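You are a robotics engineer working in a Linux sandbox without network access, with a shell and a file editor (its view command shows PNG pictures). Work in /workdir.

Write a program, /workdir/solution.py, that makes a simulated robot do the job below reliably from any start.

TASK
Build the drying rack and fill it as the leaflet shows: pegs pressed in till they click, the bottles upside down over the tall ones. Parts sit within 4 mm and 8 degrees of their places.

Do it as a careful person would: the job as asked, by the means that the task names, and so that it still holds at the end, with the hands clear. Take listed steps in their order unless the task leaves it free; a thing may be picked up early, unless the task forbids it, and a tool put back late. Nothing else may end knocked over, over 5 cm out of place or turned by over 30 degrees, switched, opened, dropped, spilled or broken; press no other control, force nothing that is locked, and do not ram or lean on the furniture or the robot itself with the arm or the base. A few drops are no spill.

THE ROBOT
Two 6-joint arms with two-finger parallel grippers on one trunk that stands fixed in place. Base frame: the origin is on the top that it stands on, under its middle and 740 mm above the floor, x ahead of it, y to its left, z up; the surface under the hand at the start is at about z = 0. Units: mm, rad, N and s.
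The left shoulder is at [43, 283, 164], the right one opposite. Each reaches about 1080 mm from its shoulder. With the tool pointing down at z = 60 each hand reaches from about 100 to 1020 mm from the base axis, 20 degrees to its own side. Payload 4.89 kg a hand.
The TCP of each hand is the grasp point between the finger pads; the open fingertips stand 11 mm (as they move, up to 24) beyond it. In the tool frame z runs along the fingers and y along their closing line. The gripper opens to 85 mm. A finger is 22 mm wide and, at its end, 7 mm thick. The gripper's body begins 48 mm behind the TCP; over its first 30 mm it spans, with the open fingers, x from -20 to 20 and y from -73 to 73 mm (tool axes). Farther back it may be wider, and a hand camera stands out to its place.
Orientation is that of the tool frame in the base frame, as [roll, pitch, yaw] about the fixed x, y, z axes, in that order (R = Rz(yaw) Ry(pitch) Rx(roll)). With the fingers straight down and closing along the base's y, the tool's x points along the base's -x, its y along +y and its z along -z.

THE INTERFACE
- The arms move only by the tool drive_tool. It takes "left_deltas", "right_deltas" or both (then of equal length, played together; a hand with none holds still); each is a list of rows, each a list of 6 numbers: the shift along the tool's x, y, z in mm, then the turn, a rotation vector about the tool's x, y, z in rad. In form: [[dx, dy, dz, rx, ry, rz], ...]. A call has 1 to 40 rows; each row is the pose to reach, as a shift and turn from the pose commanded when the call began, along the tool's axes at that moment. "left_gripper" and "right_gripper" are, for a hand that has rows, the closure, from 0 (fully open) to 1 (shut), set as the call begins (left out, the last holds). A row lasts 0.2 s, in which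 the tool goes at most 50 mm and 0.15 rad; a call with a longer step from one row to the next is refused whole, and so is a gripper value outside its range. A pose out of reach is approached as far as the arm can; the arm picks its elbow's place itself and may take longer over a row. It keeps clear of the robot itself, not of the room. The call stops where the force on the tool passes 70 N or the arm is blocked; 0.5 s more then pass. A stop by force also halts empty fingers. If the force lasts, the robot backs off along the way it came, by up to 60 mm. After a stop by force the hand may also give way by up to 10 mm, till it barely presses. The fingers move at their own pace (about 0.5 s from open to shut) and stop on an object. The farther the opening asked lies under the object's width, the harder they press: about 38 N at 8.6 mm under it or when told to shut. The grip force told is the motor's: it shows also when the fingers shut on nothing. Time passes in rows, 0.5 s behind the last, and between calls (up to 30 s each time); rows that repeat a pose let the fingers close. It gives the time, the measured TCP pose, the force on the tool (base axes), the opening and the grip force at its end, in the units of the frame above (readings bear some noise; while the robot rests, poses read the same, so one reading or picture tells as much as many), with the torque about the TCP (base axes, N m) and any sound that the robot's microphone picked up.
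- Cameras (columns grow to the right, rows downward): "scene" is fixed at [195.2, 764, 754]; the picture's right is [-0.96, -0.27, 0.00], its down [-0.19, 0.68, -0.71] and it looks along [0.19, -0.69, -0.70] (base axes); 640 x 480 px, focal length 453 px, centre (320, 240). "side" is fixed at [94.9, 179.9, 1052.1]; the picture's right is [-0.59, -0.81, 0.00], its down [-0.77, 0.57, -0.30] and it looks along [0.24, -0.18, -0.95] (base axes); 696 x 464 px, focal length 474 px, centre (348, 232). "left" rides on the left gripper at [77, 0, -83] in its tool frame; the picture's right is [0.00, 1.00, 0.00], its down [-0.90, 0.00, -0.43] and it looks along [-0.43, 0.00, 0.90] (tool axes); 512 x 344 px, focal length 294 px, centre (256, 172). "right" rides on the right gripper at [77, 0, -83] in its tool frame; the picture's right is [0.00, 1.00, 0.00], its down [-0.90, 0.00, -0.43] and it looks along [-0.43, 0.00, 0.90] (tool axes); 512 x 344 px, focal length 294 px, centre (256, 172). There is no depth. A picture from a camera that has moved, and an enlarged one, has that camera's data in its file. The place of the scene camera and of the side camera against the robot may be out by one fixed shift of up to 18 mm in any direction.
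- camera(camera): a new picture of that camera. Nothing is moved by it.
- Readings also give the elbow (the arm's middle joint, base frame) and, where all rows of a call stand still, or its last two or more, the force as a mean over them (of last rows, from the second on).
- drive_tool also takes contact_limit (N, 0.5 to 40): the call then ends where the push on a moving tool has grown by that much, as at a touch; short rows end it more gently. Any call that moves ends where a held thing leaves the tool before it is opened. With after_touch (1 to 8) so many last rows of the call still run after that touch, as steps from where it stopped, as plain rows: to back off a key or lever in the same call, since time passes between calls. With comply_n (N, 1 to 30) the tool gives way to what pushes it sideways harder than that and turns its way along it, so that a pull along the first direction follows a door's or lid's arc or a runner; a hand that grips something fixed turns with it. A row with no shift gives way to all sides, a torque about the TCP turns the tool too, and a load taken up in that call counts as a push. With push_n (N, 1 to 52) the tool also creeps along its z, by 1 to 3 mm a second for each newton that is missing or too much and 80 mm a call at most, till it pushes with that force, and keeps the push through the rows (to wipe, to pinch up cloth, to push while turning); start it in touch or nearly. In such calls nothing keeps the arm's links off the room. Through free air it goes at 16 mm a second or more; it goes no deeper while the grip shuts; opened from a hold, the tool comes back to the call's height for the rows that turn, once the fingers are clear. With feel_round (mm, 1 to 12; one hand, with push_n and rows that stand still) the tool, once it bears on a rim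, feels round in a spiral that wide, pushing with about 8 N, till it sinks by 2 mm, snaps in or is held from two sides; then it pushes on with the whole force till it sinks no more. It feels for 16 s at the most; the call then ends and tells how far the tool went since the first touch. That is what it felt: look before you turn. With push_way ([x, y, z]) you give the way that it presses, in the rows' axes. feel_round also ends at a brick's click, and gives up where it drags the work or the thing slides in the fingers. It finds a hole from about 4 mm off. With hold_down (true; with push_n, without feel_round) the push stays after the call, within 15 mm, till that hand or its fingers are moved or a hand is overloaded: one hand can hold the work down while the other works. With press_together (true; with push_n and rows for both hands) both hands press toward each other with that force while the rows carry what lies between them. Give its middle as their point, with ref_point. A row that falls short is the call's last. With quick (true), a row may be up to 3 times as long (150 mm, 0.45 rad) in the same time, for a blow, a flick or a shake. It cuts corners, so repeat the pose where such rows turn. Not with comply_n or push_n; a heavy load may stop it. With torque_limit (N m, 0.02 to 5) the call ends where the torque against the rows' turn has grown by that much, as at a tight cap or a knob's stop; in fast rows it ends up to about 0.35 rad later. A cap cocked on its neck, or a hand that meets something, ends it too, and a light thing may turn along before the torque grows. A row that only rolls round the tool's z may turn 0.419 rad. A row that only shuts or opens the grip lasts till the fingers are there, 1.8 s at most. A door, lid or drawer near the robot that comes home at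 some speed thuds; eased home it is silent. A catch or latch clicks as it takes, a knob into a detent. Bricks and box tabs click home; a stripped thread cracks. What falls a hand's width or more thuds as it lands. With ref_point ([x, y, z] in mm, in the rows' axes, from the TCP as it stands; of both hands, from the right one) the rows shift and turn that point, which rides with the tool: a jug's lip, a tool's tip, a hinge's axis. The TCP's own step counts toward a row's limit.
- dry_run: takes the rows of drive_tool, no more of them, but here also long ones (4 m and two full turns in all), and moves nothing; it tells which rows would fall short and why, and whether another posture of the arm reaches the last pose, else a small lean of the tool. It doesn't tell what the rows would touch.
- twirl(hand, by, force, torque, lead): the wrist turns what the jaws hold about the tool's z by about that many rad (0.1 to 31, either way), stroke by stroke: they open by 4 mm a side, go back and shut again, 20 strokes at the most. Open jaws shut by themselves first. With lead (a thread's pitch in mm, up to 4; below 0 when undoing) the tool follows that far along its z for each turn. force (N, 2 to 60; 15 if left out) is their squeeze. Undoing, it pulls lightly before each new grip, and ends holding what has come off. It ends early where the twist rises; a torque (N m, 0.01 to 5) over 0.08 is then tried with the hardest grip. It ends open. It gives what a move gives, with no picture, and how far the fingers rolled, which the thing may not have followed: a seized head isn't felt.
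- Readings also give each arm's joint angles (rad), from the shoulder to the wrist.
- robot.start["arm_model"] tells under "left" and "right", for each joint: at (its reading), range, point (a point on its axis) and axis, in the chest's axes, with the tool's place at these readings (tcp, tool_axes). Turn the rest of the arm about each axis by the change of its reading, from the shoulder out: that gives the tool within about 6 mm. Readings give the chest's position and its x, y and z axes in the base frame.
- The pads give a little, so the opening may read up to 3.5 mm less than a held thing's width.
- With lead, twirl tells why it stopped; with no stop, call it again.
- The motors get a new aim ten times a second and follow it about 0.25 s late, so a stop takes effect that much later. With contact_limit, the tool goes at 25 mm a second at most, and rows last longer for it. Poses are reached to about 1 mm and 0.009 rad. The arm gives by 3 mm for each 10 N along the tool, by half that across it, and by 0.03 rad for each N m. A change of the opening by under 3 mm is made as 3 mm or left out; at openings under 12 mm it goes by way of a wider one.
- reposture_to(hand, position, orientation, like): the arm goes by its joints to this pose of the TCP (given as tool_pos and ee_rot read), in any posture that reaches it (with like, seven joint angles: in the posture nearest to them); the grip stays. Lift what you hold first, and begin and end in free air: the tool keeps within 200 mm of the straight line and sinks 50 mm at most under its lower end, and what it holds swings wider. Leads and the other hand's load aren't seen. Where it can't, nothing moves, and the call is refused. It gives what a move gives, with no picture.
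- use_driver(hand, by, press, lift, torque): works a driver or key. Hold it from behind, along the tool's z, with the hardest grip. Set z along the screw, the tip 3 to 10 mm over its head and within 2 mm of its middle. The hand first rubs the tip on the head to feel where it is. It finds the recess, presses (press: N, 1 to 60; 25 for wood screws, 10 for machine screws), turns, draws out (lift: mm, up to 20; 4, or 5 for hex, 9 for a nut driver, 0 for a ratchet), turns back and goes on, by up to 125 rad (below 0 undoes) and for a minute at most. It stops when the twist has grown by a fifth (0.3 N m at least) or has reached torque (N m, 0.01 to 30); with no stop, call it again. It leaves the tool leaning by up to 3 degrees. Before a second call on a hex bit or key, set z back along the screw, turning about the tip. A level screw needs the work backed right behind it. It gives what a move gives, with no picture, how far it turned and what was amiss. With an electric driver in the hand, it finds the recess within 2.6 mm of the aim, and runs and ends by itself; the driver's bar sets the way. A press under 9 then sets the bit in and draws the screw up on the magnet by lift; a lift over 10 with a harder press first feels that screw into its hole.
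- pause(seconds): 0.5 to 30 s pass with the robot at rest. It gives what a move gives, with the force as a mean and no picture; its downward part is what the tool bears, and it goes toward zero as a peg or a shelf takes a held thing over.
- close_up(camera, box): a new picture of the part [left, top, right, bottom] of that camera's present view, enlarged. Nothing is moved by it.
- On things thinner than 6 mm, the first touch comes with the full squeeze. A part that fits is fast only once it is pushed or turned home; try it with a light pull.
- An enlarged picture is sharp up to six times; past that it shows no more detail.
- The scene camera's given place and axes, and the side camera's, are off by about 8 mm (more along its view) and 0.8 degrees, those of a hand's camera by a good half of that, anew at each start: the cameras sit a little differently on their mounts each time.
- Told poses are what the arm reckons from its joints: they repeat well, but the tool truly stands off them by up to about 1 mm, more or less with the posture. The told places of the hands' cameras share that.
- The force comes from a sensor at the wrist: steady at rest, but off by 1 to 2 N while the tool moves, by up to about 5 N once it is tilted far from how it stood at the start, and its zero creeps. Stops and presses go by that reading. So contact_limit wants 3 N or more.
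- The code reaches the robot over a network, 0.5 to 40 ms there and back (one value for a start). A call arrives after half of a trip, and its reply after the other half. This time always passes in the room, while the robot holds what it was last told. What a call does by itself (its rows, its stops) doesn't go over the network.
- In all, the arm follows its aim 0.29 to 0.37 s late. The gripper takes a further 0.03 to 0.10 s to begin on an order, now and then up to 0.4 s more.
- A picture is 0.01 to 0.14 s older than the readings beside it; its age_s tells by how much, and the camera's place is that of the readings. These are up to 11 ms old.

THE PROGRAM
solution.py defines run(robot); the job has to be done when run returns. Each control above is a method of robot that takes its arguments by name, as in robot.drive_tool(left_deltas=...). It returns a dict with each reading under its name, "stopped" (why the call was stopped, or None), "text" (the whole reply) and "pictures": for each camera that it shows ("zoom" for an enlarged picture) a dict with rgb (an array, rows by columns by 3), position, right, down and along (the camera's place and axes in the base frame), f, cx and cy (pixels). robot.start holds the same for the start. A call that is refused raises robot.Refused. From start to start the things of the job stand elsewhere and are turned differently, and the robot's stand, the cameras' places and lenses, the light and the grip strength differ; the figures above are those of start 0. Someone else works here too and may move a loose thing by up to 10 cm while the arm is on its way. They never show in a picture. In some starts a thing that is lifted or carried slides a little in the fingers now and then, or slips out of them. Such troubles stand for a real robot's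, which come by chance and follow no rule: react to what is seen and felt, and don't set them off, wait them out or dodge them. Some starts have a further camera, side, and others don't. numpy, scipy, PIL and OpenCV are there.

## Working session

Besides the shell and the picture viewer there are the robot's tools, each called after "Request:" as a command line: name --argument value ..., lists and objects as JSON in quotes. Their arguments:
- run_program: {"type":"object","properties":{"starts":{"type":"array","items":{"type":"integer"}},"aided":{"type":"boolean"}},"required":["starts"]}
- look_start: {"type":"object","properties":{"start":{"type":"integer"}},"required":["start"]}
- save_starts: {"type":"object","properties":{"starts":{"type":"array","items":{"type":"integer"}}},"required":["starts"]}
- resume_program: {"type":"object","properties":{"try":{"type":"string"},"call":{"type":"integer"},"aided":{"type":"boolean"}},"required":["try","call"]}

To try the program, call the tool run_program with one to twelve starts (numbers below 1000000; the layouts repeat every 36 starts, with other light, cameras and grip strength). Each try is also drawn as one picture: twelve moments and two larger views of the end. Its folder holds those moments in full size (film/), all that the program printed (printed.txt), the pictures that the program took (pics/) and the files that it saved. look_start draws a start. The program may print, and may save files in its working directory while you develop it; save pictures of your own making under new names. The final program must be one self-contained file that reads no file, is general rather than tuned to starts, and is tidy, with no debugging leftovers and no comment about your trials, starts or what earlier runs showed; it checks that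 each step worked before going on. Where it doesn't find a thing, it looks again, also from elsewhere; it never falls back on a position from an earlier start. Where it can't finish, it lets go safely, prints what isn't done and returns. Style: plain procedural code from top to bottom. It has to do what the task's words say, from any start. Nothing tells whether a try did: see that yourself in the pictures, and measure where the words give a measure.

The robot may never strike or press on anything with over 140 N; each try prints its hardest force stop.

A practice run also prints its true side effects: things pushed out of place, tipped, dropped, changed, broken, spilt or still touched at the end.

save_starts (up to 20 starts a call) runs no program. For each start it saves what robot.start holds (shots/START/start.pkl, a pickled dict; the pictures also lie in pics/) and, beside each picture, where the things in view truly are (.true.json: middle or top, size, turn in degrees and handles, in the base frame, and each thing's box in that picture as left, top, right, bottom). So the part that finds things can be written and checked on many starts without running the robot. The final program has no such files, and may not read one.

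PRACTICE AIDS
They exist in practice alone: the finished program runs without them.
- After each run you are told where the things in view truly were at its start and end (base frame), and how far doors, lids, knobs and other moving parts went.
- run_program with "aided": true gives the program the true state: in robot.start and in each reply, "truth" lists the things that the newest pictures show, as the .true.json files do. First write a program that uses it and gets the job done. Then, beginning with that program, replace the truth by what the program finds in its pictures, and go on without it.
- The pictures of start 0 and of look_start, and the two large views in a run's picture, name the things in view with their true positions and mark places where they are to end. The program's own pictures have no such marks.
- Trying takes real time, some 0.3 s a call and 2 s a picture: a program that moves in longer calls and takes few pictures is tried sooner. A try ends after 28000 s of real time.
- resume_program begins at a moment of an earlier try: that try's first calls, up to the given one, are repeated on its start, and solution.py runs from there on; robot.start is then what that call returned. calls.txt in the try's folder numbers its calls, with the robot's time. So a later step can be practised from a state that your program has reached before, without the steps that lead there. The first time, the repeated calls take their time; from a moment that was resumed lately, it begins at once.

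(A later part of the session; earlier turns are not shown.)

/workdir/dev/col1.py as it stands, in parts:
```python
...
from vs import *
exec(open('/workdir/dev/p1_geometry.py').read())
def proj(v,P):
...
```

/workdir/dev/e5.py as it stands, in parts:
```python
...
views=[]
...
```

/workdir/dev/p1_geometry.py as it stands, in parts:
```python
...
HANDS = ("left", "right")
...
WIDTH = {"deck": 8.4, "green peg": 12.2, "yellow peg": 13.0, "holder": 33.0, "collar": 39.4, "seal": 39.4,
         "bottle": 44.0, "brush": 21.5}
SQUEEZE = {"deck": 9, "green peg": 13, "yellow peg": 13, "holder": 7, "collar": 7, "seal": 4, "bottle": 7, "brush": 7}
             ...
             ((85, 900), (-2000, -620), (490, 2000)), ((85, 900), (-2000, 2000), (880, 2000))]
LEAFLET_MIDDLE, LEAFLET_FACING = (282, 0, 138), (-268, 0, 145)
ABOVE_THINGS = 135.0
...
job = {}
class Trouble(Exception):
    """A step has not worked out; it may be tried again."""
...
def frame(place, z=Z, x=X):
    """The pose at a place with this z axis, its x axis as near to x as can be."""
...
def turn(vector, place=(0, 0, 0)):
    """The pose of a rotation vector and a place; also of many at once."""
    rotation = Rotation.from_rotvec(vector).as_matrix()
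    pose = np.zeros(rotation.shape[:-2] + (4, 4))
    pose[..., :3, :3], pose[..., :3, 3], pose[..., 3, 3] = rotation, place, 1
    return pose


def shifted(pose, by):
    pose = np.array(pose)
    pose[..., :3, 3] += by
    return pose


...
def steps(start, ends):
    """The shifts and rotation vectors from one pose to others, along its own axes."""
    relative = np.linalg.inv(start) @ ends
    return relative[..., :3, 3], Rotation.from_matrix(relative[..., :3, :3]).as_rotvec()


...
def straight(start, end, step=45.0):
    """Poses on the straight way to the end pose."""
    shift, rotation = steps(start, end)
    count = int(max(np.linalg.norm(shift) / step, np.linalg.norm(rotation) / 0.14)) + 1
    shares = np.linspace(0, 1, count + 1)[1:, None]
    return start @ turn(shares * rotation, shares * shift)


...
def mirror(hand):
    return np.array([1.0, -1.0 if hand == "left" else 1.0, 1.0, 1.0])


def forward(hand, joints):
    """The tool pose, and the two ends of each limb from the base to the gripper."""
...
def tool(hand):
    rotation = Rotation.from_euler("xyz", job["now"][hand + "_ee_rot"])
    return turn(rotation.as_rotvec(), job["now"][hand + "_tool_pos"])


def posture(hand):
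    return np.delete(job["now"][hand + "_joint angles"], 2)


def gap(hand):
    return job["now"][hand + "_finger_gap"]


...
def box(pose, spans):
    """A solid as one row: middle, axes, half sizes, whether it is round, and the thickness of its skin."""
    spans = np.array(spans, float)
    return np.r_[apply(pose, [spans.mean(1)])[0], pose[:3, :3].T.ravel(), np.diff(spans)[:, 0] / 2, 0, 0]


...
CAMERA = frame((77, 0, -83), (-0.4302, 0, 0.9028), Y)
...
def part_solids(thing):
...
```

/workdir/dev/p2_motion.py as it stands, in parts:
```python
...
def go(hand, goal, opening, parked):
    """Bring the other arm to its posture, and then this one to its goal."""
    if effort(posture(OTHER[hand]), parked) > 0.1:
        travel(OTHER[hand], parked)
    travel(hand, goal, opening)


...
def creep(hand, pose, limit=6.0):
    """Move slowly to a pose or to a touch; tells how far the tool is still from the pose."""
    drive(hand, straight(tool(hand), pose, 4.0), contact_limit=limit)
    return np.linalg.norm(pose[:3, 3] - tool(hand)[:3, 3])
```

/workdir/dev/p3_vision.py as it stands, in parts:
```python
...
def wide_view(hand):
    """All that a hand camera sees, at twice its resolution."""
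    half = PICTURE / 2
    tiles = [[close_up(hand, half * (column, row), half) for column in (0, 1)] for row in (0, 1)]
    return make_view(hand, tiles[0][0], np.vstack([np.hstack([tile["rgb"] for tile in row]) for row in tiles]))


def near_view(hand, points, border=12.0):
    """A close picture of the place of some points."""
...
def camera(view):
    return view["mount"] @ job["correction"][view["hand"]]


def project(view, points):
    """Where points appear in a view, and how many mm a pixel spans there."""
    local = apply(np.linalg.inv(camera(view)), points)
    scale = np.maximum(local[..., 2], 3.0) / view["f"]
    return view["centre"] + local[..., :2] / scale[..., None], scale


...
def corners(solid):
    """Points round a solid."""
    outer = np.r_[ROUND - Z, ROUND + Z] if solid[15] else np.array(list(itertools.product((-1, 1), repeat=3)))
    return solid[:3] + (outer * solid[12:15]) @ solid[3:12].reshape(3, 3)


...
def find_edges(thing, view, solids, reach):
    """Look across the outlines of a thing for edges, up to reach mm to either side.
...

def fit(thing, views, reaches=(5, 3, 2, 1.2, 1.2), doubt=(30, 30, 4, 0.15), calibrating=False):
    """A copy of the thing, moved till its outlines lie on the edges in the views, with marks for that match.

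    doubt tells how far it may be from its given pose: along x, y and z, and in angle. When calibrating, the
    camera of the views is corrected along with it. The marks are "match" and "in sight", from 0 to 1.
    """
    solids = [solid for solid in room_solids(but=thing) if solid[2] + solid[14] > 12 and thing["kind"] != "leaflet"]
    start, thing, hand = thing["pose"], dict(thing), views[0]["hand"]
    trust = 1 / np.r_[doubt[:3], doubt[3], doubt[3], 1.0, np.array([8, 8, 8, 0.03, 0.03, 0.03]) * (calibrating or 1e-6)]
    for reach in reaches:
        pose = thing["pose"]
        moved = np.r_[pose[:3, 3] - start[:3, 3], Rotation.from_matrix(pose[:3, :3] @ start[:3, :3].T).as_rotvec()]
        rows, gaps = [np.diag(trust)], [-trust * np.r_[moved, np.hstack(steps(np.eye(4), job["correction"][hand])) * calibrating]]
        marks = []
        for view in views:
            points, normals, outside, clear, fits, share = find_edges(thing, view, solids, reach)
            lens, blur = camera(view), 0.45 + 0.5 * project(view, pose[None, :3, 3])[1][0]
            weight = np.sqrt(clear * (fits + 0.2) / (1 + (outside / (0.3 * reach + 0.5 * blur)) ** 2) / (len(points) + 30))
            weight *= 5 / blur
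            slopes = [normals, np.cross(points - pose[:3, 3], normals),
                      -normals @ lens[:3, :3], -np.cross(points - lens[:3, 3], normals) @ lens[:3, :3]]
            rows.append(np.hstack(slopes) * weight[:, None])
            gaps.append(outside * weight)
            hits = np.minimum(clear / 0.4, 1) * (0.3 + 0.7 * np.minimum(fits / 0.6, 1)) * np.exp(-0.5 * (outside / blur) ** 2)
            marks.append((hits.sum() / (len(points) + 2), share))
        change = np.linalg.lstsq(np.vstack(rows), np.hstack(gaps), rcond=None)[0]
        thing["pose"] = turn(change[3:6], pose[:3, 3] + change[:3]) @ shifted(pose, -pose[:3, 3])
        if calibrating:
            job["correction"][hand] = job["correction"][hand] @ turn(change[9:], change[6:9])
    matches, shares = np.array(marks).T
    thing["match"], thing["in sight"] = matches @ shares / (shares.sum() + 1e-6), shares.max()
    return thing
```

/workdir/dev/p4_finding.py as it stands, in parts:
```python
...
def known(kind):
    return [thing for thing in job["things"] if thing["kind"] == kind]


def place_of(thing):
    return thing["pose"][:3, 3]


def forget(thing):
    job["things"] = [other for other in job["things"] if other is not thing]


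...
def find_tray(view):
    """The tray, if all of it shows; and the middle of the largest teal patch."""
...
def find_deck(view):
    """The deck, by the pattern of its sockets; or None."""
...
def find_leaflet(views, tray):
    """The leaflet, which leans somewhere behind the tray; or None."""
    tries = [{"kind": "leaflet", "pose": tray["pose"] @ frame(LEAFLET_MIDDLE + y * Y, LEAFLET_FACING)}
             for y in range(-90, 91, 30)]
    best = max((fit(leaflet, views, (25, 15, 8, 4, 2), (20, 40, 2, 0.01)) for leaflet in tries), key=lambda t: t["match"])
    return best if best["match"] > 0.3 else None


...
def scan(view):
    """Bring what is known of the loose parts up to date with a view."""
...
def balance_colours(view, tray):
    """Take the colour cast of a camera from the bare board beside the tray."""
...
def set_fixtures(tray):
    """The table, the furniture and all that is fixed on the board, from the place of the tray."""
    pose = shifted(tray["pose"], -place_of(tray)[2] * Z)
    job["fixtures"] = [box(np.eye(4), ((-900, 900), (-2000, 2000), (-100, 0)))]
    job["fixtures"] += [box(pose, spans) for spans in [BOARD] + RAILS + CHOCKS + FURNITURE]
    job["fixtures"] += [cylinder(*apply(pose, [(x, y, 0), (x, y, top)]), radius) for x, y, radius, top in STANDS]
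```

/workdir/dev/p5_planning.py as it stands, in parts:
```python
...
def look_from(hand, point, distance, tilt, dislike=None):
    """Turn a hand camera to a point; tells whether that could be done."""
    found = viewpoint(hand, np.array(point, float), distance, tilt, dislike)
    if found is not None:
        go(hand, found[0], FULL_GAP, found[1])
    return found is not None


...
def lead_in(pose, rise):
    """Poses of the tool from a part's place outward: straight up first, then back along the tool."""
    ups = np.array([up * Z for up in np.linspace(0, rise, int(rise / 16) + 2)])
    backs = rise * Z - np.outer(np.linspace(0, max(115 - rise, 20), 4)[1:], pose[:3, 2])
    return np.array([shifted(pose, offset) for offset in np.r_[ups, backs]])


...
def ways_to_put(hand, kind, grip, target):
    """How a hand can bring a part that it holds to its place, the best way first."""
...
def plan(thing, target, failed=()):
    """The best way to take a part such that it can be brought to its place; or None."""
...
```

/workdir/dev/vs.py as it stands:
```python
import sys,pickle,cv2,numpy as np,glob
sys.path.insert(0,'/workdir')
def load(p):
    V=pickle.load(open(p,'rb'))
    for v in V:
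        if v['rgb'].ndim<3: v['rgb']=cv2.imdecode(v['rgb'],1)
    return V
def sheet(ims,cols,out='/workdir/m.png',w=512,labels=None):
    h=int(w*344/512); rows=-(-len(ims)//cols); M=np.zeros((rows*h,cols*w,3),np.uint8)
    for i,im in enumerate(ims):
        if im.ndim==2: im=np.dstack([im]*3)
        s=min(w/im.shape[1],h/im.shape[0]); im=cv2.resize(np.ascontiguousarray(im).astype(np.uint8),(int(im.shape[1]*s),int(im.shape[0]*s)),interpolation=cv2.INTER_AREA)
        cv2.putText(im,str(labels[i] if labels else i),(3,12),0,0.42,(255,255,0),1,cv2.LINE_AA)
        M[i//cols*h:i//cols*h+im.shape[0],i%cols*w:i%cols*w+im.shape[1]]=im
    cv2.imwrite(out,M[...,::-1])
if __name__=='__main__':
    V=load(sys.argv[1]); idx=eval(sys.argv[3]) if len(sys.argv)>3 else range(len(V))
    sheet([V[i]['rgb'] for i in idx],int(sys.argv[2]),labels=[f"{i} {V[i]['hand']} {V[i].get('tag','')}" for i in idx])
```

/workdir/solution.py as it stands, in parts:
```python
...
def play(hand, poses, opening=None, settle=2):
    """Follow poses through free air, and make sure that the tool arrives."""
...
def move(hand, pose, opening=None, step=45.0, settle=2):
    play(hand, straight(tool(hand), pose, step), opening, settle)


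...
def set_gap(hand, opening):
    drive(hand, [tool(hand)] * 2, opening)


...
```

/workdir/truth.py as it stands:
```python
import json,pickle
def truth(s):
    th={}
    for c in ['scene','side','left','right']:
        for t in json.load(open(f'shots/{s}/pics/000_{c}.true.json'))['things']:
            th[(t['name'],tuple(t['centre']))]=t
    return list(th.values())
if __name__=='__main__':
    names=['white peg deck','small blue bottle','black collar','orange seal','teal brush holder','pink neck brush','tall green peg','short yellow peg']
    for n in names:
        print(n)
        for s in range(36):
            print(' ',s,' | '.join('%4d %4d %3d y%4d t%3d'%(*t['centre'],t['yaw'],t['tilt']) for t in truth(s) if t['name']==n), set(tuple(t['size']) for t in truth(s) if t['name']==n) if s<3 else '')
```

```bash
cd /workdir; ls pics runs | head -50; python3 truth.py | head -120
```

```text
pics:

runs:
003_start7
004_start8
005_start24
006_start1
007_start1
008_start0
008_start2
009_start100
009_start139
009_start21
009_start22
009_start23
009_start47
009_start5
009_start7
009_start86
009_start9
white peg deck
  0  419  346  24 y-104 t  0 {(223.0, 143.0, 36.0)}
  1  410  250  24 y -90 t  0 {(223.0, 143.0, 36.0)}
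  2  427  279  24 y  90 t  0 {(223.0, 143.0, 36.0)}
  3  410  250  24 y -90 t  0 
  4  428  426  24 y  90 t  0 
  5  439  277  24 y   0 t  0 
  6  410  300  24 y -90 t  0 
  7  360  250  24 y -90 t  0 
  8  410  250  24 y -90 t  0 
  9  410  350  24 y -90 t  0 
  10  410  150  24 y -90 t  0 
  11  410  250  24 y -90 t  0 
  12  410  350  24 y -90 t  0 
  13  410  350  24 y -90 t  0 
  14  410  250  24 y -90 t  0 
  15  410  250  24 y -90 t  0 
  16  410  250  24 y -90 t  0 
  17  428  379  24 y -89 t  0 
  18  410  300  24 y -90 t  0 
  19  410  250  24 y -90 t  0 
  20  410  250  24 y -90 t  0 
  21  410  250  24 y -90 t  0 
  22  410  250  24 y -90 t  0 
  23  410  400  24 y -90 t  0 
  24  410  250  24 y -90 t  0 
  25  410  250  24 y -90 t  0 
  26  410  350  24 y -90 t  0 
  27  360  250  24 y -90 t  0 
  28  410  250  24 y -90 t  0 
  29  410  250  24 y -90 t  0 
  30  410  250  24 y -90 t  0 
  31  410  250  24 y -90 t  0 
  32  410  300  24 y -90 t  0 
  33  410  350  24 y -90 t  0 
  34  410  350  24 y -90 t  0 
  35  410  250  24 y -90 t  0 
small blue bottle
  0  408  -98  62 y  25 t  0 |  431 -179  62 y-141 t  0 |  485 -287  62 y-132 t  0 {(44.0, 44.0, 112.0)}
  1  396 -206  62 y  90 t  0 |  384 -292  62 y 176 t  0 |  500 -360  62 y -74 t  0 {(44.0, 44.0, 112.0)}
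  2  436   60  62 y -95 t  0 |  581 -252  21 y-102 t 91 |  467 -363  62 y-172 t  0 {(44.0, 44.0, 112.0)}
  3  446  -44  62 y 144 t  0 |  337 -414  62 y -76 t  0 |  225 -491  21 y-175 t 91 
  4  467   61  62 y-142 t  0 |  377 -267  62 y-175 t  0 |  455 -175  62 y  57 t  0 
  5  414 -200  62 y-104 t  0 |  443 -321  62 y-169 t  0 |  453 -417  62 y 120 t  0 
  6  486   21  62 y  96 t  0 |  385 -228  62 y-174 t  0 |  423 -437  21 y-171 t 91 
  7  434 -126  62 y  50 t  0 |  388 -272  62 y 125 t  0 |  392 -377  62 y  77 t  0 
  8  439 -157  62 y  45 t  0 |  440 -254  62 y-126 t  0 |  456 -378  62 y  37 t  0 
  9  472    2  62 y-102 t  0 |  438 -299  62 y 101 t  0 |  249 -395  21 y  -4 t 91 
  10  481 -141  62 y   6 t  0 |  332 -590  21 y  -5 t 90 |  460 -509  62 y 150 t  0 
  11  390 -201  62 y 174 t  0 |  405 -490  21 y-173 t 91 |  440 -399  62 y -49 t  0 
  12  470  101  62 y 175 t  0 |  437 -174  62 y-135 t  0 |  468 -301  62 y 173 t  0 
  13  460   22  62 y  88 t  0 |  438 -162  62 y 163 t  0 |  575 -262  21 y -88 t 90 
  14  489 -210  62 y  92 t  0 |  460 -275  62 y -90 t  0 |  499 -484  21 y-176 t 91 
  15  438  -87  62 y 106 t  0 |  339 -416  62 y  -4 t  0 |  394 -249  62 y  20 t  0 
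  16  459  -17  62 y -96 t  0 |  389 -278  62 y-163 t  0 |  468 -275  62 y 110 t  0 
  17  489 -100  62 y  13 t  0 |  323 -312  62 y  29 t  0 |  545 -391  21 y  12 t 90 
  18  478   31  62 y  -3 t  0 |  385 -200  62 y 112 t  0 |  348 -428  21 y 176 t 91 
  19  472 -117  62 y -20 t  0 |  323 -332  62 y-179 t  0 |  389 -302  62 y-171 t  0 
  20  474  -80  62 y  55 t  0 |  553 -506  21 y 176 t 91 |  382 -276  62 y  26 t  0 
  21  449  -37  62 y-179 t  0 |  373 -412  62 y -87 t  0 |  462 -402  62 y-143 t  0 
  22  440 -146  62 y -65 t  0 |  120 -161  21 y  82 t 91 |  395 -266  62 y -82 t  0 
  23  414  -53  62 y  29 t  0 |  399 -150  62 y  24 t  0 |  478 -230  62 y -52 t  0 
  24  451 -223  62 y -92 t  0 |  483 -496  21 y 174 t 91 |  473 -353  62 y 160 t  0 
  25  471  -30  62 y 104 t  0 |  402 -301  62 y -66 t  0 |  341 -407  62 y-178 t  0 
  26  479  186  62 y -14 t  0 |  579 -165  21 y  84 t 91 |  414 -172  62 y-154 t  0 
  27  436   61  62 y-109 t  0 |  306 -481  21 y 170 t 90 |  512 -389  21 y -83 t 91 
  28  404 -193  62 y 139 t  0 |  358 -414  62 y  88 t  0 |  319 -488  21 y   1 t 90 
  29  450  -24  62 y   3 t  0 |  429 -251  62 y   5 t  0 |  501 -304  62 y-156 t  0 
  30  439   43  62 y-140 t  0 |  470 -394  62 y -60 t  0 |  327 -496  21 y 175 t 91 
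  31  477 -117  62 y -81 t  0 |  576 -294  21 y  83 t 91 |  552 -489  21 y  51 t 91 
  32  417 -160  62 y-153 t  0 |  460 -225  62 y -90 t  0 |  572 -327  21 y -98 t 91 
  33  450   31  62 y-178 t  0 |  448 -156  62 y -29 t  0 |  351 -390  21 y -10 t 91 
  34  452    8  62 y-120 t  0 |  502 -250  62 y  41 t  0 |  376 -170  62 y  86 t  0 
  35  468   25  62 y  46 t  0 |  375 -248  62 y 163 t  0 |  497 -414  62 y  30 t  0 
black collar
  0  267  405  15 y  81 t  0 |  187   74  13 y  50 t 14 {(40.0, 38.0, 18.0)}
  1  288  344  15 y 142 t  0 |  299  152  15 y-145 t  0 {(40.0, 38.0, 18.0)}
  2  287  337  15 y  28 t  0 |  285  180  15 y -92 t  0 {(40.0, 38.0, 18.0)}
  3  289  339  15 y  36 t  0 |  215  384  14 y 160 t 17 
  4  182  451  13 y-102 t 11 |  299  365  15 y-100 t  0 
  5  165  292   9 y -57 t  0 |  292  170  15 y-176 t  0 
  6  281  375  15 y-173 t  0 |  185   30  13 y 143 t 12 
  7  247  243  15 y -80 t  0 |  180  177  15 y   2 t  0 
  8  278  333  15 y  59 t  0 |  269  223  15 y  87 t  0 
  9  257  375  15 y  86 t  0 |  201  175  15 y   4 t  0 
  10  165  187   9 y 122 t  0 |  287  110  15 y -90 t  0 
  11  179  305  12 y 164 t 10 |  274  138  15 y -44 t  0 
  12  298  346  15 y -96 t  0 |  275  276  15 y 100 t  0 
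  13  291  343  15 y  75 t  0 |  208  222  15 y -96 t  0 
  14  179  365  12 y -58 t 10 |  190  112  14 y-129 t 15 
  15  168  363   9 y  34 t  0 |  275  137  15 y-130 t  0 
  16  287  365  15 y  67 t  0 |  191   59  14 y -39 t 17 
  17  299  455  15 y 169 t  0 |  191  214  14 y   4 t 17 
  18  298  364  15 y-171 t  0 |  296  220  15 y-135 t  0 
  19  163  272   9 y  92 t  0 |  186  386  12 y -84 t 10 
  20  256  315  15 y -59 t  0 |  202   69  15 y 172 t  0 
  21  287  310  15 y -90 t  0 |  199   42  15 y -98 t  0 
  22  254  276  15 y   5 t  0 |  204  115  15 y 153 t  0 
  23  220  380  15 y  79 t  0 |  219  294  15 y 100 t  0 
  24  270  292  15 y -74 t  0 |  188  190  14 y  88 t 14 
  25  288  335  15 y-150 t  0 |  189   83  14 y -82 t 15 
  26  281  398  15 y 171 t  0 |  186  116  13 y -35 t 13 
  27  126  228  12 y 162 t  9 |  162   82  15 y -89 t  0 
  28  177  232  12 y 176 t  9 |  198   86  15 y -72 t  0 
  29  285  336  15 y 134 t  0 |  283  151  15 y -47 t  0 
  30  267  369  15 y  64 t  0 |  269  181  15 y-169 t  0 
  31  287  310  15 y -90 t  0 |  278  154  15 y  -3 t  0 
  32  169  338   9 y -14 t  0 |  185  102  13 y  19 t 12 
  33  285  449  15 y  87 t  0 |  190  207  14 y 144 t 15 
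  34  191  387  14 y -32 t 17 |  287  310  15 y -90 t  0 
  35  273  272  15 y   1 t  0 |  272  153  15 y-144 t  0 
orange seal
  0  315 -100  17 y -90 t  0 |  315 -175  17 y -90 t  0 {(40.0, 38.0, 6.0)}
  1  315 -200  17 y -90 t  0 |  315 -275  17 y -90 t  0 {(40.0, 38.0, 6.0)}
  2  315 -150  17 y -90 t  0 |  315 -225  17 y -90 t  0 {(40.0, 38.0, 6.0)}
  3  315 -200  17 y -90 t  0 |  315 -275  17 y -90 t  0 
  4  315  -50  17 y -90 t  0 |  315 -125  17 y -90 t  0 
  5  315 -200  17 y -90 t  0 |  315 -275  17 y -90 t  0 
  6  315 -150  17 y -90 t  0 |  315 -225  17 y -90 t  0 
  7  265 -200  17 y -90 t  0 |  265 -275  17 y -90 t  0 Traceback (most recent call last):
  File "/workdir/truth.py", line 13, in <module>
    print(' ',s,' | '.join('%4d %4d %3d y%4d t%3d'%(*t['centre'],t['yaw'],t['tilt']) for t in truth(s) if t['name']==n), set(tuple(t['size']) for t in truth(s) if t['name']==n) if s<3 else '')
    ~~~~~^^^^^^^^^^^^^^^^^^^^^^^^^^^^^^^^^^^^^^^^^^^^^^^^^^^^^^^^^^^^^^^^^^^^^^^^^^^^^^^^^^^^^^^^^^^^^^^^^^^^^^^^^^^^^^^^^^^^^^^^^^^^^^^^^^^^^^^^^^^^^^^^^^^^^^^^^^^^^^^^^^^^^^^^^^^^^^^^^^^^^^^
BrokenPipeError: [Errno 32] Broken pipe
```

```bash
cd /workdir; tail -n 30 dev/t3.py dev/t4.py dev/t5.py dev/t6.py dev/t7.py | cut -c1-260; python3 - <<'E'
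import pickle,numpy as np,sys
exec(open('/workdir/dev/off.py').read())
for s in (0,1,5,17,30):
    st=pickle.load(open(f'shots/{s}/start.pkl','rb')); job['now']=st
    for h in HANDS:
        p=st['pictures'][h]; m=np.linalg.inv(tool(h))@frame(p['position'],p['along'],p['right'])
        print(s,h,p['f'],p['cx'],p['cy'],p['rgb'].shape,m[:3,3],m[:3,2],m[:3,0])
print([k for k in st])
E
```

```text
==> dev/t3.py <==
V=[from_shot(S[i]) for i in range(0,28,4)]
d=fit({'kind':'deck','pose':frame([410,250,11.6])},V,(10,8,5,3,2,1.2,1.2,1.2),(30,30,10,.05),True)
print(d['pose'][:3],d['match'],np.hstack(steps(np.eye(4),job['correction']['left']))*[1,1,1,57,57,57])
def rect(v,pose,z,c,half,k):
    g=np.stack(np.meshgrid(np.arange(-half[0]*k,half[0]*k)/k+c[0],np.arange(-half[1]*k,half[1]*k)/k+c[1]),-1)
    P=apply(pose,np.concatenate([g,np.full(g.shape[:2]+(1,),z)],-1)); im=sample(v['rgb'],project(v,P)[0])
    for a in range(-half[0],half[0]+1):
        if (a+c[0])%5==0: cv2.line(im,((a+half[0])*k,0),((a+half[0])*k,8),(255,0,0)); cv2.line(im,((a+half[0])*k,half[1]*k-3),((a+half[0])*k,half[1]*k+3),(255,0,0))
    for a in range(-half[1],half[1]+1):
        if (a+c[1])%5==0: cv2.line(im,(0,(a+half[1])*k),(8,(a+half[1])*k),(255,0,0)); cv2.line(im,(half[0]*k-3,(a+half[1])*k),(half[0]*k+3,(a+half[1])*k),(255,0,0))
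    return im
R=[from_shot(S[i]) for i in (1,5,21,25)]
# ring: fit as a tube
best=[]
COLOUR['ring']=None
for ro in (20,20.5,21,21.5):
  for h in (6,7,8,9,10):
    OUTLINES['ring']=[(0,ro),(h,ro),(h,17.5),(0,17.5),(0,ro)]; LENGTH['ring']=h
    r=fit({'kind':'ring','pose':d['pose']@frame([41,-84,h/2])},R,(2,1.2,1,1),(30,30,.1,.001)); best.append((round(r['match'],2),ro,h,apply(np.linalg.inv(d['pose']),[r['pose'][:3,3]])[0]))
print(sorted(best,key=lambda b:-b[0])[:4])
T=[from_shot(S[i]) for i in (28,29,30)]; job['fixtures']=[box(frame([315,-20,0]),c) for c in CHOCKS]
best=[]
for hx in (74,74.5,75,75.5,76):
  for rim in (22,24,26,28,30):
    BLOCKS['tray']=((hx,hx+40),6,rim)
    t=fit({'kind':'tray','pose':frame([315,-20,0])},T,(3,2,1.2,1.2),(30,30,.05,.0005)); best.append((round(t['match'],2),hx,rim,t['pose'][:3,3]))
best.sort(key=lambda b:-b[0]); print(best[:5])
tp=frame(best[0][3])
ims=[rect(R[0],d['pose'],best[0][2]*0+8,(40,-85),(36,24),7),rect(V[0],d['pose'],30,(0,0),(51,34),5),rect(T[0],tp,best[0][2],(-60,95),(36,24),7),rect(T[0],tp,18,(0,0),(85,57),3),rect(T[1],tp,18,(0,0),(85,57),3),rect(T[1],tp,best[0][2],(60,-95),(36,24),7)]
sheet(ims,3)

==> dev/t4.py <==
exec(open('/workdir/dev/off.py').read())
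S=pickle.load(open('/workdir/runs/004_start8/shots.pkl','rb'))
V=[from_shot(S[i]) for i in range(0,28,4)]
d=fit({'kind':'deck','pose':frame([410,250,11.6])},V,(10,8,5,3,2,1.2,1.2,1.2),(30,30,10,.05),True)
T=[from_shot(S[i]) for i in (28,29,30)]; job['fixtures']=[box(frame([318,-20,0]),c) for c in CHOCKS]
t={'kind':'tray','pose':frame([318,-20,0])}
def cost(p):
    global t
    BLOCKS['tray']=((p[0],p[1]),p[3],p[2]); t['pose'][2,3]=0
    t=fit(t,T,(3,2,1.2),(30,30,.01,.0002)); c=0;n=0
    for v in T:
        P,N,o,cl,f,sh=find_edges(t,v,job['fixtures'],2.5); c+=np.log1p((o/.6)**2).sum(); n+=len(o)
    return c/n
p=np.array([75,114.5,26,8.])
for it in range(5):
    for k in range(len(p)):
        h=[.5,.4,.3,.2,.2][it]*(3 if k>1 else 1); e=np.eye(len(p))[k]*h; a,b,c=cost(p-e),cost(p),cost(p+e)
        p=p+e*(np.clip((a-c)/(2*(a+c-2*b)),-1.5,1.5) if a+c>2*b else np.sign(a-c))
    print(p,round(cost(p),3),t['pose'][:3,3],t['pose'][1,0]*57,t['match'])
for v in T:
    P,N,o,c,f,sh=find_edges(t,v,job['fixtures'],2.5); L=apply(np.linalg.inv(t['pose']),P)
    print([ (round(float(np.median(o[m])),2),round(float(o[m].std()),2),round(L[m,2].mean())) if m.any() else None for m in (L[:,0]>70,L[:,0]<-70,L[:,1]>110,L[:,1]<-110)])
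sheet([draw(T[i],[t],up=2) for i in (0,1)],2,w=800)

==> dev/t5.py <==
    tr=R[0]['truth']; seal=max([t['centre'] for t in tr if 'seal' in t['name']],key=lambda c:c[1]); tp=frame([seal[0]+5,seal[1]+180,0])
    for h in range(0,len(V),4):
        tray,mid=find_tray(V[h]); 
        if tray is None: print(s,h,'no tray',mid); tray={'kind':'tray','pose':tp}
        balance_colours(V[h],tray)
    deck=find_deck(V[0]); td=[t for t in tr if 'deck' in t['name']][0]
    if deck is None: print(s,'no deck')
    elif np.linalg.norm(place_of(deck)[:2]-td['centre'][:2])>14: print(s,'deck off',place_of(deck))
    deck={'kind':'deck','pose':turn(np.radians(td['yaw']+90)*Z,td['centre'][:2]+[11.6])}; tray={'kind':'tray','pose':tp}
    set_fixtures(tray)
    d=fit(deck,V[:4],(12,8,5,3,2,1.5),(.5,.5,.3,.002),True)
    if len(V)>4: t=fit(tray,V[4:],(12,8,5,3,2,1.5),(.5,.5,.3,.002),True)
    V=[from_view(v) for v in R]; leaf=find_leaflet([V[0]]+V[4:5],tray)
    job['things']=[tray,d]+([leaf] if leaf else [])
    return R,V,tr,tray,leaf
if __name__=='__main__':
  ims=[];lab=[]
  for s in eval(sys.argv[1]):
    t0=time.time(); R,V,tr,tray,leaf=prep(s); t1=time.time()
    print('==',s,'leaf',None if leaf is None else ((place_of(leaf)-place_of(tray)).round(),round(np.degrees(-leaf['pose'][0,1]),1),round(leaf['match'],2)))
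    for v in V: scan(v)
    out=[];used=set()
    for t in job['things'][3:]:
        c=[(np.linalg.norm(place_of(t)-q['centre']),i) for i,q in enumerate(tr) if q['name'].endswith(NAME[t['kind']]) or NAME[t['kind']] in q['name'] and t['kind']!='brush']
        d,i=min(c) if c else (99,-1)
        if d<12: used.add(i)
        out.append(f"{t['kind'][:3]} {d:.0f} m{t['match']:.2f}"+(f" {place_of(t).round()}" if d>4 else ''))
        if d>4 or t['match']<.6: ims.append(draw(t['views'][-1],[t],crop=30,up=2)); lab.append(f"{s} {t['kind']} {t['match']:.2f} {t['pose'][:3,2]}")
    print('; '.join(out),'| missed',[(q['name'],q['centre']) for i,q in enumerate(tr) if i not in used and 'deck' not in q['name']],f'{t1-t0:.1f}s {time.time()-t1:.1f}s')
  if ims: sheet(ims[:30],5,w=300,labels=lab)

==> dev/t6.py <==
exec(open('/workdir/dev/off.py').read())
from truth import truth
S=pickle.load(open('/workdir/runs/005_start24/shots.pkl','rb'))
tray={'kind':'tray','pose':frame([320,-20,0])}; set_fixtures(tray)
fit({'kind':'deck','pose':frame([410,250,11.6])},[from_shot(S[i]) for i in range(8)],(10,8,5,3,2,1.2,1.2,1.2),(.3,.3,.3,.002),True)
fit(tray,[from_shot(S[i]) for i in (23,24,26,27)],(10,8,5,3,2,1.2,1.2,1.2),(.3,.3,.3,.002),True)
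balance_colours(from_shot(S[24]),tray); balance_colours(from_shot(S[20]),tray)
print(job['balance'],np.hstack(steps(np.eye(4),job['correction']['right']))*[1,1,1,57,57,57])
T=truth(24); ims=[]
for idx,kind in (((8,11,14,17),'collar'),((9,12,15,18),'yellow peg'),((30,35,40),'bottle'),((31,36,41),'brush'),((32,37,42),'seal'),((33,38,43),'green peg'),((44,45,46),'bottle')):
    V=[from_shot(S[i]) for i in idx]
    c=[t for t in T if kind in t['name'] and 'holder' not in t['name']]; t=min(c,key=lambda t:np.linalg.norm(project(V[0],[t['centre']])[0]-(256,172)))
    lying=t['tilt']>45
    best=best_fit([{'kind':kind,'pose':frame(t['centre'],a)} for a in (ROUND[:12] if lying else [Z])],V,reaches=(5,4,3,2,1.5,1.2,1.2),doubt=(30,30,10,.1))
    print(kind,t['centre'],place_of(best),best['pose'][:3,2],round(best['match'],2))
    A=[]
    for v in V:
        P,N,o,cl,f,sh=find_edges(best,v,room_solids(),1.5); L=apply(np.linalg.inv(best['pose']),P); n=N@best['pose'][:3,:3]
        A.append(np.column_stack([L[:,2]+LENGTH[kind]/2,np.hypot(L[:,0],L[:,1]),n[:,2],o,cl,f]))
    A=np.concatenate(A); hs=sorted(set(h for h,_ in OUTLINES[kind])); out=[]
    for h,r in sorted(set(OUTLINES[kind]+([(0 if kind=='bottle' else 62,MOUTHS[kind][1])] if kind in MOUTHS else []))):
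        m=(abs(A[:,0]-h)<.01)&(abs(A[:,1]-r)<.01)
        if m.any(): out.append(f"rim({h},{r}) {np.median(A[m,3]):+.2f} nz{A[m,2].mean():.1f}")
    for a,b in zip(hs,hs[1:]):
        m=(A[:,0]>a+.01)&(A[:,0]<b-.01)
        if m.any(): out.append(f"side{a}-{b} {np.median(A[m,3]):+.2f}")
    print('   ','; '.join(out))
    ims+=[draw(V[k],[best],crop=25,up=2) for k in (0,-1)]
sheet(ims,4,w=400)

==> dev/t7.py <==
exec(open('/workdir/dev/t5.py').read().split("if __name__")[0])
ims=[]
for s,i,c in ((7,4,'blue'),(22,7,'blue'),(139,5,'blue'),(7,3,'black'),(22,4,'black'),(86,0,'black')):
    R,V,tr,tray,leaf=prep(s); v=V[i]
    ims+=[draw(v,[leaf]),np.where(v['robot'],.35,1)[...,None]*colour_map(v,c)[...,None]*255*np.ones(3)+v['robot'][...,None]*np.array([40,0,0])]
sheet(ims,4,w=450)
0 left 293.9 256.0 172.0 (344, 512, 3) [ 77.5   -1.08 -82.6 ] [-0.43 -0.    0.9 ] [-0.  1.  0.]
0 right 293.9 256.0 172.0 (344, 512, 3) [ 77.1    0.72 -82.7 ] [-0.43 -0.    0.9 ] [-0.  1.  0.]
1 left 293.9 256.0 172.0 (344, 512, 3) [ 77.46  -1.02 -82.24] [-0.43  0.    0.9 ] [ 0.  1. -0.]
1 right 293.9 256.0 172.0 (344, 512, 3) [ 77.47   0.39 -82.55] [-0.43  0.    0.9 ] [ 0.  1. -0.]
5 left 293.9 256.0 172.0 (344, 512, 3) [ 77.8   -1.32 -82.4 ] [-0.43 -0.    0.9 ] [-0.  1.  0.]
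5 right 293.9 256.0 172.0 (344, 512, 3) [ 76.9    0.61 -82.6 ] [-0.43 -0.    0.9 ] [-0.  1.  0.]
17 left 293.9 256.0 172.0 (344, 512, 3) [ 77.4   -1.46 -82.2 ] [-0.43  0.    0.9 ] [-0.  1. -0.]
17 right 293.9 256.0 172.0 (344, 512, 3) [ 76.8    0.68 -83.  ] [-0.43  0.    0.9 ] [-0.  1. -0.]
30 left 293.9 256.0 172.0 (344, 512, 3) [ 77.3   -1.48 -82.2 ] [-0.43  0.    0.9 ] [ 0.  1. -0.]
30 right 293.9 256.0 172.0 (344, 512, 3) [ 77.2   0.6 -82.8] [-0.43  0.    0.9 ] [ 0.  1. -0.]
['stopped', 'text', 'time', 'left_tool_pos', 'left_ee_rot', 'left_contact_force', 'left_moment', 'left_finger_gap', 'left_grip_force', 'left_joint angles', 'left_elbow', 'right_tool_pos', 'right_ee_rot', 'right_contact_force', 'right_moment', 'right_finger_gap', 'right_grip_force', 'right_joint angles', 'right_elbow', 'chest position', 'chest axes', 'pictures', 'arm_model']
```

```bash
cd /workdir; python3 - <<'E'
exec(open('/workdir/dev/off.py').read())
for s in (5,7):
    V=load(f'runs/009_start{s}/views.pkl')
    for v in V:
        job['now']=v['now']; h=v['hand']
        m=np.linalg.inv(tool(h))@v['mount']; T=forward(h,posture(h))[0]
        print(s,h,m[:3,3],np.hstack(steps(CAMERA,m))[3:]*57.3,'| fk-told',np.hstack(steps(tool(h),T))*[1,1,1,57,57,57],tool(h)[:3,3])
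S=pickle.load(open('/workdir/runs/004_start8/shots.pkl','rb'))
for p in S[:28:4]:
    h=p['cam']; print(h,(np.linalg.inv(p['tool'][h])@frame(p['position'],p['along'],p['right']))[:3,3],p['tool'][h][:3,3])
E
cat runs/009_start5/calls.txt | head -20; ls runs/009_start5
```

```text
5 left [ 77.49  -1.16 -82.35] [-0.04  0.04  0.02] | fk-told [-0.02 -0.23  0.    0.01 -0.06 -0.03] [372.1 149.6 394.7]
5 left [ 77.04  -1.11 -82.54] [ 0.03 -0.01  0.01] | fk-told [ 0.12  0.27  0.31 -0.02  0.04 -0.  ] [342.9 480.  355.5]
5 left [ 77.41  -1.18 -82.25] [ 0.01  0.02 -0.01] | fk-told [ 0.11 -0.18  0.14  0.02 -0.02 -0.05] [166.  260.4 314.6]
5 left [ 77.46  -0.96 -82.33] [ 0.03  0.01 -0.01] | fk-told [-0.4   0.31 -0.18  0.02  0.01 -0.08] [337.  278.4 195.2]
5 right [ 77.34   0.42 -82.48] [ 0.02 -0.04 -0.04] | fk-told [-0.18  0.15 -0.12  0.03 -0.05  0.01] [ 372.6 -149.8  395. ]
5 right [ 77.07   0.37 -82.83] [ 0.01  0.04 -0.07] | fk-told [-0.29 -0.19  0.06 -0.05 -0.01 -0.01] [ 321.7 -443.7  354.3]
5 right [ 77.03   0.5  -82.86] [ 0.03 -0.   -0.01] | fk-told [-0.08  0.03  0.04  0.02  0.03 -0.02] [ 166.3 -258.8  315. ]
5 right [ 77.24   0.69 -82.49] [-0.01 -0.08  0.03] | fk-told [-0.   -0.07  0.07  0.01 -0.01  0.12] [ 336.5 -278.9  195.3]
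7 left [ 77.37  -1.17 -82.84] [-0.01  0.03  0.04] | fk-told [-0.25  0.18  0.15 -0.05  0.04  0.01] [372.5 150.2 395.3]
7 left [ 77.48  -1.19 -82.34] [ 0.05 -0.01 -0.04] | fk-told [-0.01  0.02 -0.23  0.04  0.07 -0.11] [341.7 479.1 356. ]
7 left [ 76.81  -1.3  -82.7 ] [-0.    0.05 -0.  ] | fk-told [-0.17 -0.27 -0.24 -0.03 -0.02  0.06] [166.6 259.9 315.6]
7 left [ 77.3   -1.03 -82.5 ] [ 0.01 -0.03 -0.04] | fk-told [-0.29 -0.34  0.25  0.13  0.09  0.01] [336.6 278.  195.4]
7 right [ 77.26   0.63 -82.56] [-0.08 -0.05 -0.07] | fk-told [-0.15 -0.23 -0.56  0.05 -0.2  -0.04] [ 366.6 -171.1  394.8]
7 right [ 76.99   0.72 -82.7 ] [0.02 0.03 0.04] | fk-told [-0.41  0.3  -0.   -0.01 -0.    0.04] [ 336.9 -409.   349.2]
7 right [ 76.91   0.4  -82.48] [-0.03  0.02 -0.01] | fk-told [-0.38  0.02 -0.61  0.01 -0.12 -0.04] [ 166.9 -258.8  316. ]
7 right [ 77.29   0.63 -82.87] [ 0.02 -0.03  0.  ] | fk-told [-0.18  0.26  0.26 -0.03  0.04 -0.04] [ 336.4 -278.8  194.1]
left [ 78.38  -1.01 -82.14] [443.7 250.2 173.5]
left [ 78.24  -1.08 -82.  ] [331.9 250.3 157.8]
left [ 78.31  -1.09 -81.9 ] [387.6 216.8 172.6]
left [ 78.23  -1.14 -82.31] [387.8 283.2 172.5]
left [ 78.78  -1.21 -82.1 ] [348.8 243.9 166.2]
left [ 78.52  -1.06 -81.76] [365.6 186.3 157.9]
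left [ 78.26  -1.   -81.79] [364.3 313.8 157.5]
1 2.3 s drive_tool
2 2.3 s close_up
3 2.3 s close_up
4 2.4 s close_up
5 2.4 s close_up
6 5.2 s drive_tool
7 5.2 s close_up
8 5.2 s close_up
9 5.3 s close_up
10 5.3 s close_up
11 7.9 s drive_tool
12 7.9 s close_up
13 8.0 s close_up
14 8.0 s close_up
15 8.0 s close_up
16 10.2 s drive_tool
17 10.2 s close_up
18 10.2 s close_up
19 10.3 s close_up
20 10.3 s close_up
calls.txt
film
film.png
pics
printed.txt
solution.py
views.pkl
```

```bash
cd /workdir; python3 - <<'E'
import re
p='dev/p3_vision.py'; s=open(p).read()
old=s[s.index("def fit(thing"):]
new='''def fit(thing, views, reaches=(5, 3, 2, 1.2, 1.2), doubt=(30, 30, 4, 0.15), calibrating=False):
    """A copy of the thing, moved till its outlines lie on the edges in the views, with marks for that match.

    doubt tells how far it may be from its given pose: along x, y and z, and in tilt. When calibrating, the
    camera of the views is corrected along with it. The marks are "match" and "in sight", from 0 to 1.
    """
    start, thing, hand = thing["pose"], dict(thing), views[0]["hand"]
    others = [other for other in job["things"]
              if other["kind"] != thing["kind"] or np.linalg.norm(place_of(other) - start[:3, 3]) > 9]
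    solids = job["fixtures"] + [solid for other in others for solid in part_solids(other)]
    solids = [solid for solid in solids if solid[2] + solid[14] > 12 and thing["kind"] != "leaflet"]
    mounting = np.array([8, 8, 8, 0.03, 0.03, 0.03]) * (calibrating or 1e-6)
    trust = 1 / np.r_[doubt[:3], doubt[3], doubt[3], 1.0, mounting]
    for reach in reaches:
        pose = thing["pose"]
        moved = np.r_[pose[:3, 3] - start[:3, 3], Rotation.from_matrix(pose[:3, :3] @ start[:3, :3].T).as_rotvec(),
                      np.hstack(steps(np.eye(4), job["correction"][hand])) * calibrating]
        rows, gaps, marks = [np.diag(trust)], [-trust * moved], []
        for view in views:
            points, normals, outside, clear, fits, share = find_edges(thing, view, solids, reach)
            lens, blur = camera(view), 0.45 + 0.5 * project(view, pose[None, :3, 3])[1][0]
            weight = clear * (fits + 0.2) / (1 + (outside / (0.3 * reach + 0.5 * blur)) ** 2)
            weight = np.sqrt(weight / (len(points) + 30)) * 5 / blur
            slopes = [normals, np.cross(points - pose[:3, 3], normals),
                      -normals @ lens[:3, :3], -np.cross(points - lens[:3, 3], normals) @ lens[:3, :3]]
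            rows.append(np.hstack(slopes) * weight[:, None])
            gaps.append(outside * weight)
            hits = np.minimum(clear / 0.4, 1) * (0.3 + 0.7 * np.minimum(fits / 0.6, 1))
            marks.append((hits @ np.exp(-0.5 * (outside / blur) ** 2) / (len(points) + 2), share))
        change = np.linalg.lstsq(np.vstack(rows), np.hstack(gaps), rcond=None)[0]
        thing["pose"] = turn(change[3:6], pose[:3, 3] + change[:3]) @ shifted(pose, -pose[:3, 3])
        if calibrating:
            job["correction"][hand] = job["correction"][hand] @ turn(change[9:], change[6:9])
    matches, shares = np.array(marks).T
    thing["match"], thing["in sight"] = matches @ shares / (shares.sum() + 1e-6), shares.max()
    return thing
'''
open(p,'w').write(s.replace(old,new))
E
cat > dev/p6_handling.py <<'E'


# ---------------------------------------------------------------- looking round

def look_at(hand, thing):
    return near_view(hand, np.concatenate([corners(solid) for solid in part_solids(thing)]))


def unlike(views):
    """A dislike for camera poses that are turned like those of these views."""
    def dislike(lenses):
        turns = [np.linalg.norm(steps(view["mount"], lenses)[1], axis=1) for view in views]
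        return 8 * np.maximum(1.6 - np.min(turns, 0), 0) if views else 0
    return dislike


def search(hands, distance=430):
    """Wide views of one part of the table after another."""
    for tilt in (0, 35):
        for x, y in SEARCH_SPOTS:
            for hand in sorted(hands, key=lambda hand: y * mirror(hand)[1]):
                if look_from(hand, (x, y, 0), distance, tilt):
                    yield wide_view(hand)
                    break


def find_workplace():
    """Find the tray with both cameras, and from it the board, the furniture and the leaflet."""
    job["fixtures"] = [box(np.eye(4), spans) for spans in UNEXPLORED]
    views, trays = [], []
    for hand in HANDS:
        side = -mirror(hand)[1]
        spots = [(330, side * y) for y in (150, 0, -150, 350)]
        for _ in range(8):
            if spots and look_from(hand, np.r_[spots.pop(0), 0], 500, 0):
                view = wide_view(hand)
                tray, middle = find_tray(view)
                if tray is not None:
                    balance_colours(view, tray)
                    views.append(view)
                    trays.append(tray)
                    break
                if middle is not None and len(spots) % 2:
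                    spots = [np.clip(middle, (200, -400), (360, 400))] + spots[1:]
    if not trays:
        raise Trouble("the tray was not found")
    tray = fit(trays[0], views, (10, 6, 4), (30, 30, 0.1, 0.001))
    set_fixtures(tray)
    job["things"] = [tray]
    leaflet = find_leaflet(views, tray)
    if leaflet is None:
        job["fixtures"].append(box(tray["pose"], ((205, 410), (-330, 330), (0, 285))))
    else:
        job["things"].append(leaflet)
    return views


def calibrate(hand):
    """Learn how a camera sits on its mount from views of the deck from all round."""
    deck, views = known("deck")[0], []
    for distance, tilt in ((250, 0), (250, 30), (250, 30), (380, 0), (250, 30), (300, 15)):
        if look_from(hand, place_of(deck), distance, tilt, unlike(views)):
            views.append(wide_view(hand))
        if len(views) > 3:
            found = fit(deck, views, (12, 10, 8, 5, 3, 2, 1.2, 1.2), (30, 30, 10, 0.05), calibrating=True)
            if found["match"] > 0.7:
                deck.update(found)
                job["calibrated"].add(hand)
                return
    raise Trouble(f"the {hand} camera could not be calibrated")


def look_for_deck(views=()):
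    for deck in known("deck"):
        forget(deck)
    for view in itertools.chain(views, search(HANDS)):
        deck = find_deck(view)
        if deck is not None:
            job["things"].append(deck)
            return deck
    raise Trouble("the deck was not found")


# ---------------------------------------------------------------- handling

def held(hand):
    load = job["load"][hand]
    return {"kind": load["kind"], "pose": tool(hand) @ load["grip"]}


def carried_over(pose, old, new):
    """A pose that goes along with a part from its old pose to its new one, but not with a spin of a round part."""
    ends = [thing["pose"] for thing in (old, new)]
    if new["kind"] != "deck":
        ends[1] = frame(ends[1][:3, 3], ends[1][:3, 2], ends[0][:3, 0])
    return ends[1] @ np.linalg.inv(ends[0]) @ pose


def align(hand, pose):
    """Move to a pose, and take out what error is left."""
    move(hand, pose)
    for _ in range(2):
        shift, rotation = steps(tool(hand), pose)
        if np.linalg.norm(shift) > 0.5 or np.linalg.norm(rotation) > 0.004:
            move(hand, pose, settle=1)


def pass_through(hand, poses, opening=None):
    poses = [tool(hand)] + list(poses)
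    play(hand, np.concatenate([straight(a, b) for a, b in zip(poses, poses[1:])]), opening)


def is_gripped(hand, kind):
    return -min(SQUEEZE[kind] - 0.5, 4.5) < gap(hand) - WIDTH[kind] < 3
E
python3 - <<'E'
p='/workdir/dev/p1_geometry.py'; s=open(p).read()
s=s.replace('''LEAFLET_MIDDLE,''','''UNEXPLORED = [((480, 900), (-400, 450), (0, 290)), ((680, 900), (-2000, 2000), (0, 2000)),
              ((350, 900), (-2000, -490), (490, 2000)), ((630, 900), (225, 2000), (305, 2000))]
SEARCH_SPOTS = [(330, 130), (300, 440), (130, 260), (330, -180), (380, -480), (130, -260), (520, -330), (500, 420),
                (130, 0), (200, -650), (200, 650)]
LEAFLET_MIDDLE,''',1)
open(p,'w').write(s)
E
cat > dev/dbg.py <<'E'


# ======== debug
import pickle, time, os
np.set_printoptions(suppress=True, precision=2, linewidth=200)
VIEWS = []
_make_view = make_view
def make_view(hand, shot, rgb):
    v = _make_view(hand, shot, rgb); v['id'] = len(VIEWS)
    VIEWS.append(dict(hand=hand, rgb=cv2.imencode('.jpg', rgb[..., ::-1], [1, 97])[1], mount=v['mount'], f=v['f'], centre=v['centre'], now={k: x for k, x in job['now'].items() if k not in ('pictures', 'text', 'truth')},
        correction=dict(job['correction']), balance=dict(job['balance']), things=[{k: x for k, x in t.items() if k != 'views'} for t in job['things']], load={h: l and dict(l) for h, l in job['load'].items()}, truth=job.get('truth'), call=job['robot'].n))
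    return v
class Spy:
    def __init__(s, r, n=0): s.r = r; s.n = n; s.start = r.start; s.Refused = r.Refused; s.loud = False
    def __getattr__(s, name):
        def call(**k):
            out = getattr(s.r, name)(**k); s.n += 1
            if 'truth' in out: job['truth'] = out['truth']
            if name == 'drive_tool' and (s.loud or out['stopped'] or out.get('sound') or 'push_n' in k):
                h = 'left' if 'left_deltas' in k else 'right'
                extra = [l for l in out['text'].split('\n') if not l.startswith(('left_', 'right_', 'chest', 'time'))]
                print(f"   #{s.n} {h} { {a: b for a, b in k.items() if 'deltas' not in a} } pos {np.array(out[h+'_tool_pos'])} F {np.array(out[h+'_contact_force'])} gap {out[h+'_finger_gap']} grip {out[h+'_grip_force']} | {' / '.join(extra)[:400]}")
            return out
        return call
def dump():
    pickle.dump(VIEWS, open('views.pkl', 'wb'))
def checkpoint(name):
    st = {k: v for k, v in job.items() if k not in ('robot', 'now')}
    st['things'] = [dict(t, views=[]) if 'views' in t else t for t in st['things']]
    pickle.dump((job['robot'].n, st), open(f'cp_{name}.pkl', 'wb')); print('checkpoint', name, 'call', job['robot'].n, 'time', job['now']['time'])
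def init(robot):
    job.clear()
    job.update(robot=Spy(robot), now=robot.start, things=[], fixtures=[], calibrated=set(), random=np.random.default_rng(0), load=dict.fromkeys(HANDS),
               correction=dict.fromkeys(HANDS, np.eye(4)), balance=dict.fromkeys(HANDS, np.ones(3)), focal={h: robot.start['pictures'][h]['f'] if h in robot.start.get('pictures',{}) else 293.9 for h in HANDS})
def restore(robot, path):
    n, st = pickle.load(open(path, 'rb')); job.clear(); job.update(st, robot=Spy(robot, n), now=robot.start)
def pp(T): return f"{T[:3,3]} z{T[:3,2].round(3)} yaw {np.degrees(np.arctan2(T[1,0],T[0,0])):.2f}"
def corr(h): return np.hstack(steps(np.eye(4), job['correction'][h])) * [1, 1, 1, 57, 57, 57]
E
cat > dev/e6.py <<'E'
def run(robot):
    init(robot)
    try:
        views = find_workplace(); tray = known('tray')[0]
        print('tray', pp(tray['pose']), [pp(l['pose']) for l in known('leaflet')])
        deck = look_for_deck(views); print('deck', pp(deck['pose']))
        hand = 'left'; calibrate(hand); print('deck', pp(deck['pose']), deck['match'], corr(hand))
        look_from(hand, place_of(tray), 300, 0); v = wide_view(hand)
        tray.update(fit(tray, [v], (12, 8, 5, 3, 2, 1.2), (30, 30, 0.3, 0.001))); set_fixtures(tray); print('tray', pp(tray['pose']), tray['match'])
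        scan(v); print([(t['kind'], place_of(t)) for t in job['things']])
        target = shifted(tray['pose'], 24 * Z)
        way = plan(deck, target); print(way['hand'], way['use'], pp(way['pose']))
        go(hand, way['joints'][-1], way['opening'], way['parked'])
        v = wide_view(hand); new = fit(deck, [v], (4, 2, 1.2), (30, 30, 1, 0.01)); print('deck', pp(new['pose']), new['match'])
        pose = carried_over(way['pose'], deck, new)
        job['robot'].loud = True
        align(hand, shifted(pose, 25 * Z)); print(steps(tool(hand), shifted(pose, 25 * Z)))
        print(creep(hand, pose))
        set_gap(hand, WIDTH['deck'] - SQUEEZE['deck'])
        forget(deck); job['load'][hand] = {'kind': 'deck', 'grip': np.linalg.inv(tool(hand)) @ new['pose']}
        pass_through(hand, lead_in(tool(hand), 30)[1:])
        v = wide_view(hand); h = fit(held(hand), [v], (4, 2, 1.2), (5, 5, 5, .1)); print('in hand', np.hstack(steps(held(hand)['pose'], h['pose'])) * [1, 1, 1, 57, 57, 57], h['match'])
        put = next(ways_to_put(hand, 'deck', job['load'][hand]['grip'], target))
        go(hand, put['joints'][-1], None, put['parked'])
        v = wide_view(hand); h = fit(held(hand), [v], (4, 2, 1.2), (5, 5, 5, .1)); print('in hand', np.hstack(steps(held(hand)['pose'], h['pose'])) * [1, 1, 1, 57, 57, 57], h['match'])
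        job['load'][hand]['grip'] = np.linalg.inv(tool(hand)) @ h['pose']
        pose = target @ np.linalg.inv(job['load'][hand]['grip'])
        align(hand, shifted(pose, 14 * Z)); wide_view(hand)
        checkpoint('over')
        print(creep(hand, shifted(pose, -12 * Z)), pp(held(hand)['pose']))
        wide_view(hand)
        set_gap(hand, 20); job['things'].append(held(hand)); job['load'][hand] = None
        pass_through(hand, lead_in(tool(hand), 30)[1:])
        job['robot'].loud = False
        deck = known('deck')[0]; v = wide_view(hand); deck.update(fit(deck, [v], (4, 2, 1.2), (5, 5, 5, .1))); print('deck', pp(deck['pose']), deck['match'])
        for hand in HANDS:
            calibrate(hand); print(hand, 'deck', pp(deck['pose']), deck['match'], corr(hand))
        for v, _ in zip(search(HANDS), range(8)):
            t0 = time.time(); scan(v); print('scan', v['id'], v['hand'], len(job['things']), round(time.time() - t0, 1))
        for t in job['things']: print(t['kind'], pp(t['pose']), round(t['match'], 2), len(t.get('views', [])))
        checkpoint('surveyed')
    finally:
        dump()
E
cat > build.sh <<'E'
#!/bin/bash
# build.sh [extra files] -> solution.py
cd /workdir; cat dev/p[0-9]_*.py $(for f in "$@"; do echo dev/$f.py; done) > solution.py; python3 -m py_compile solution.py && wc -l solution.py
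E
chmod +x build.sh; ./build.sh dbg e6
```

```text
1377 solution.py
```

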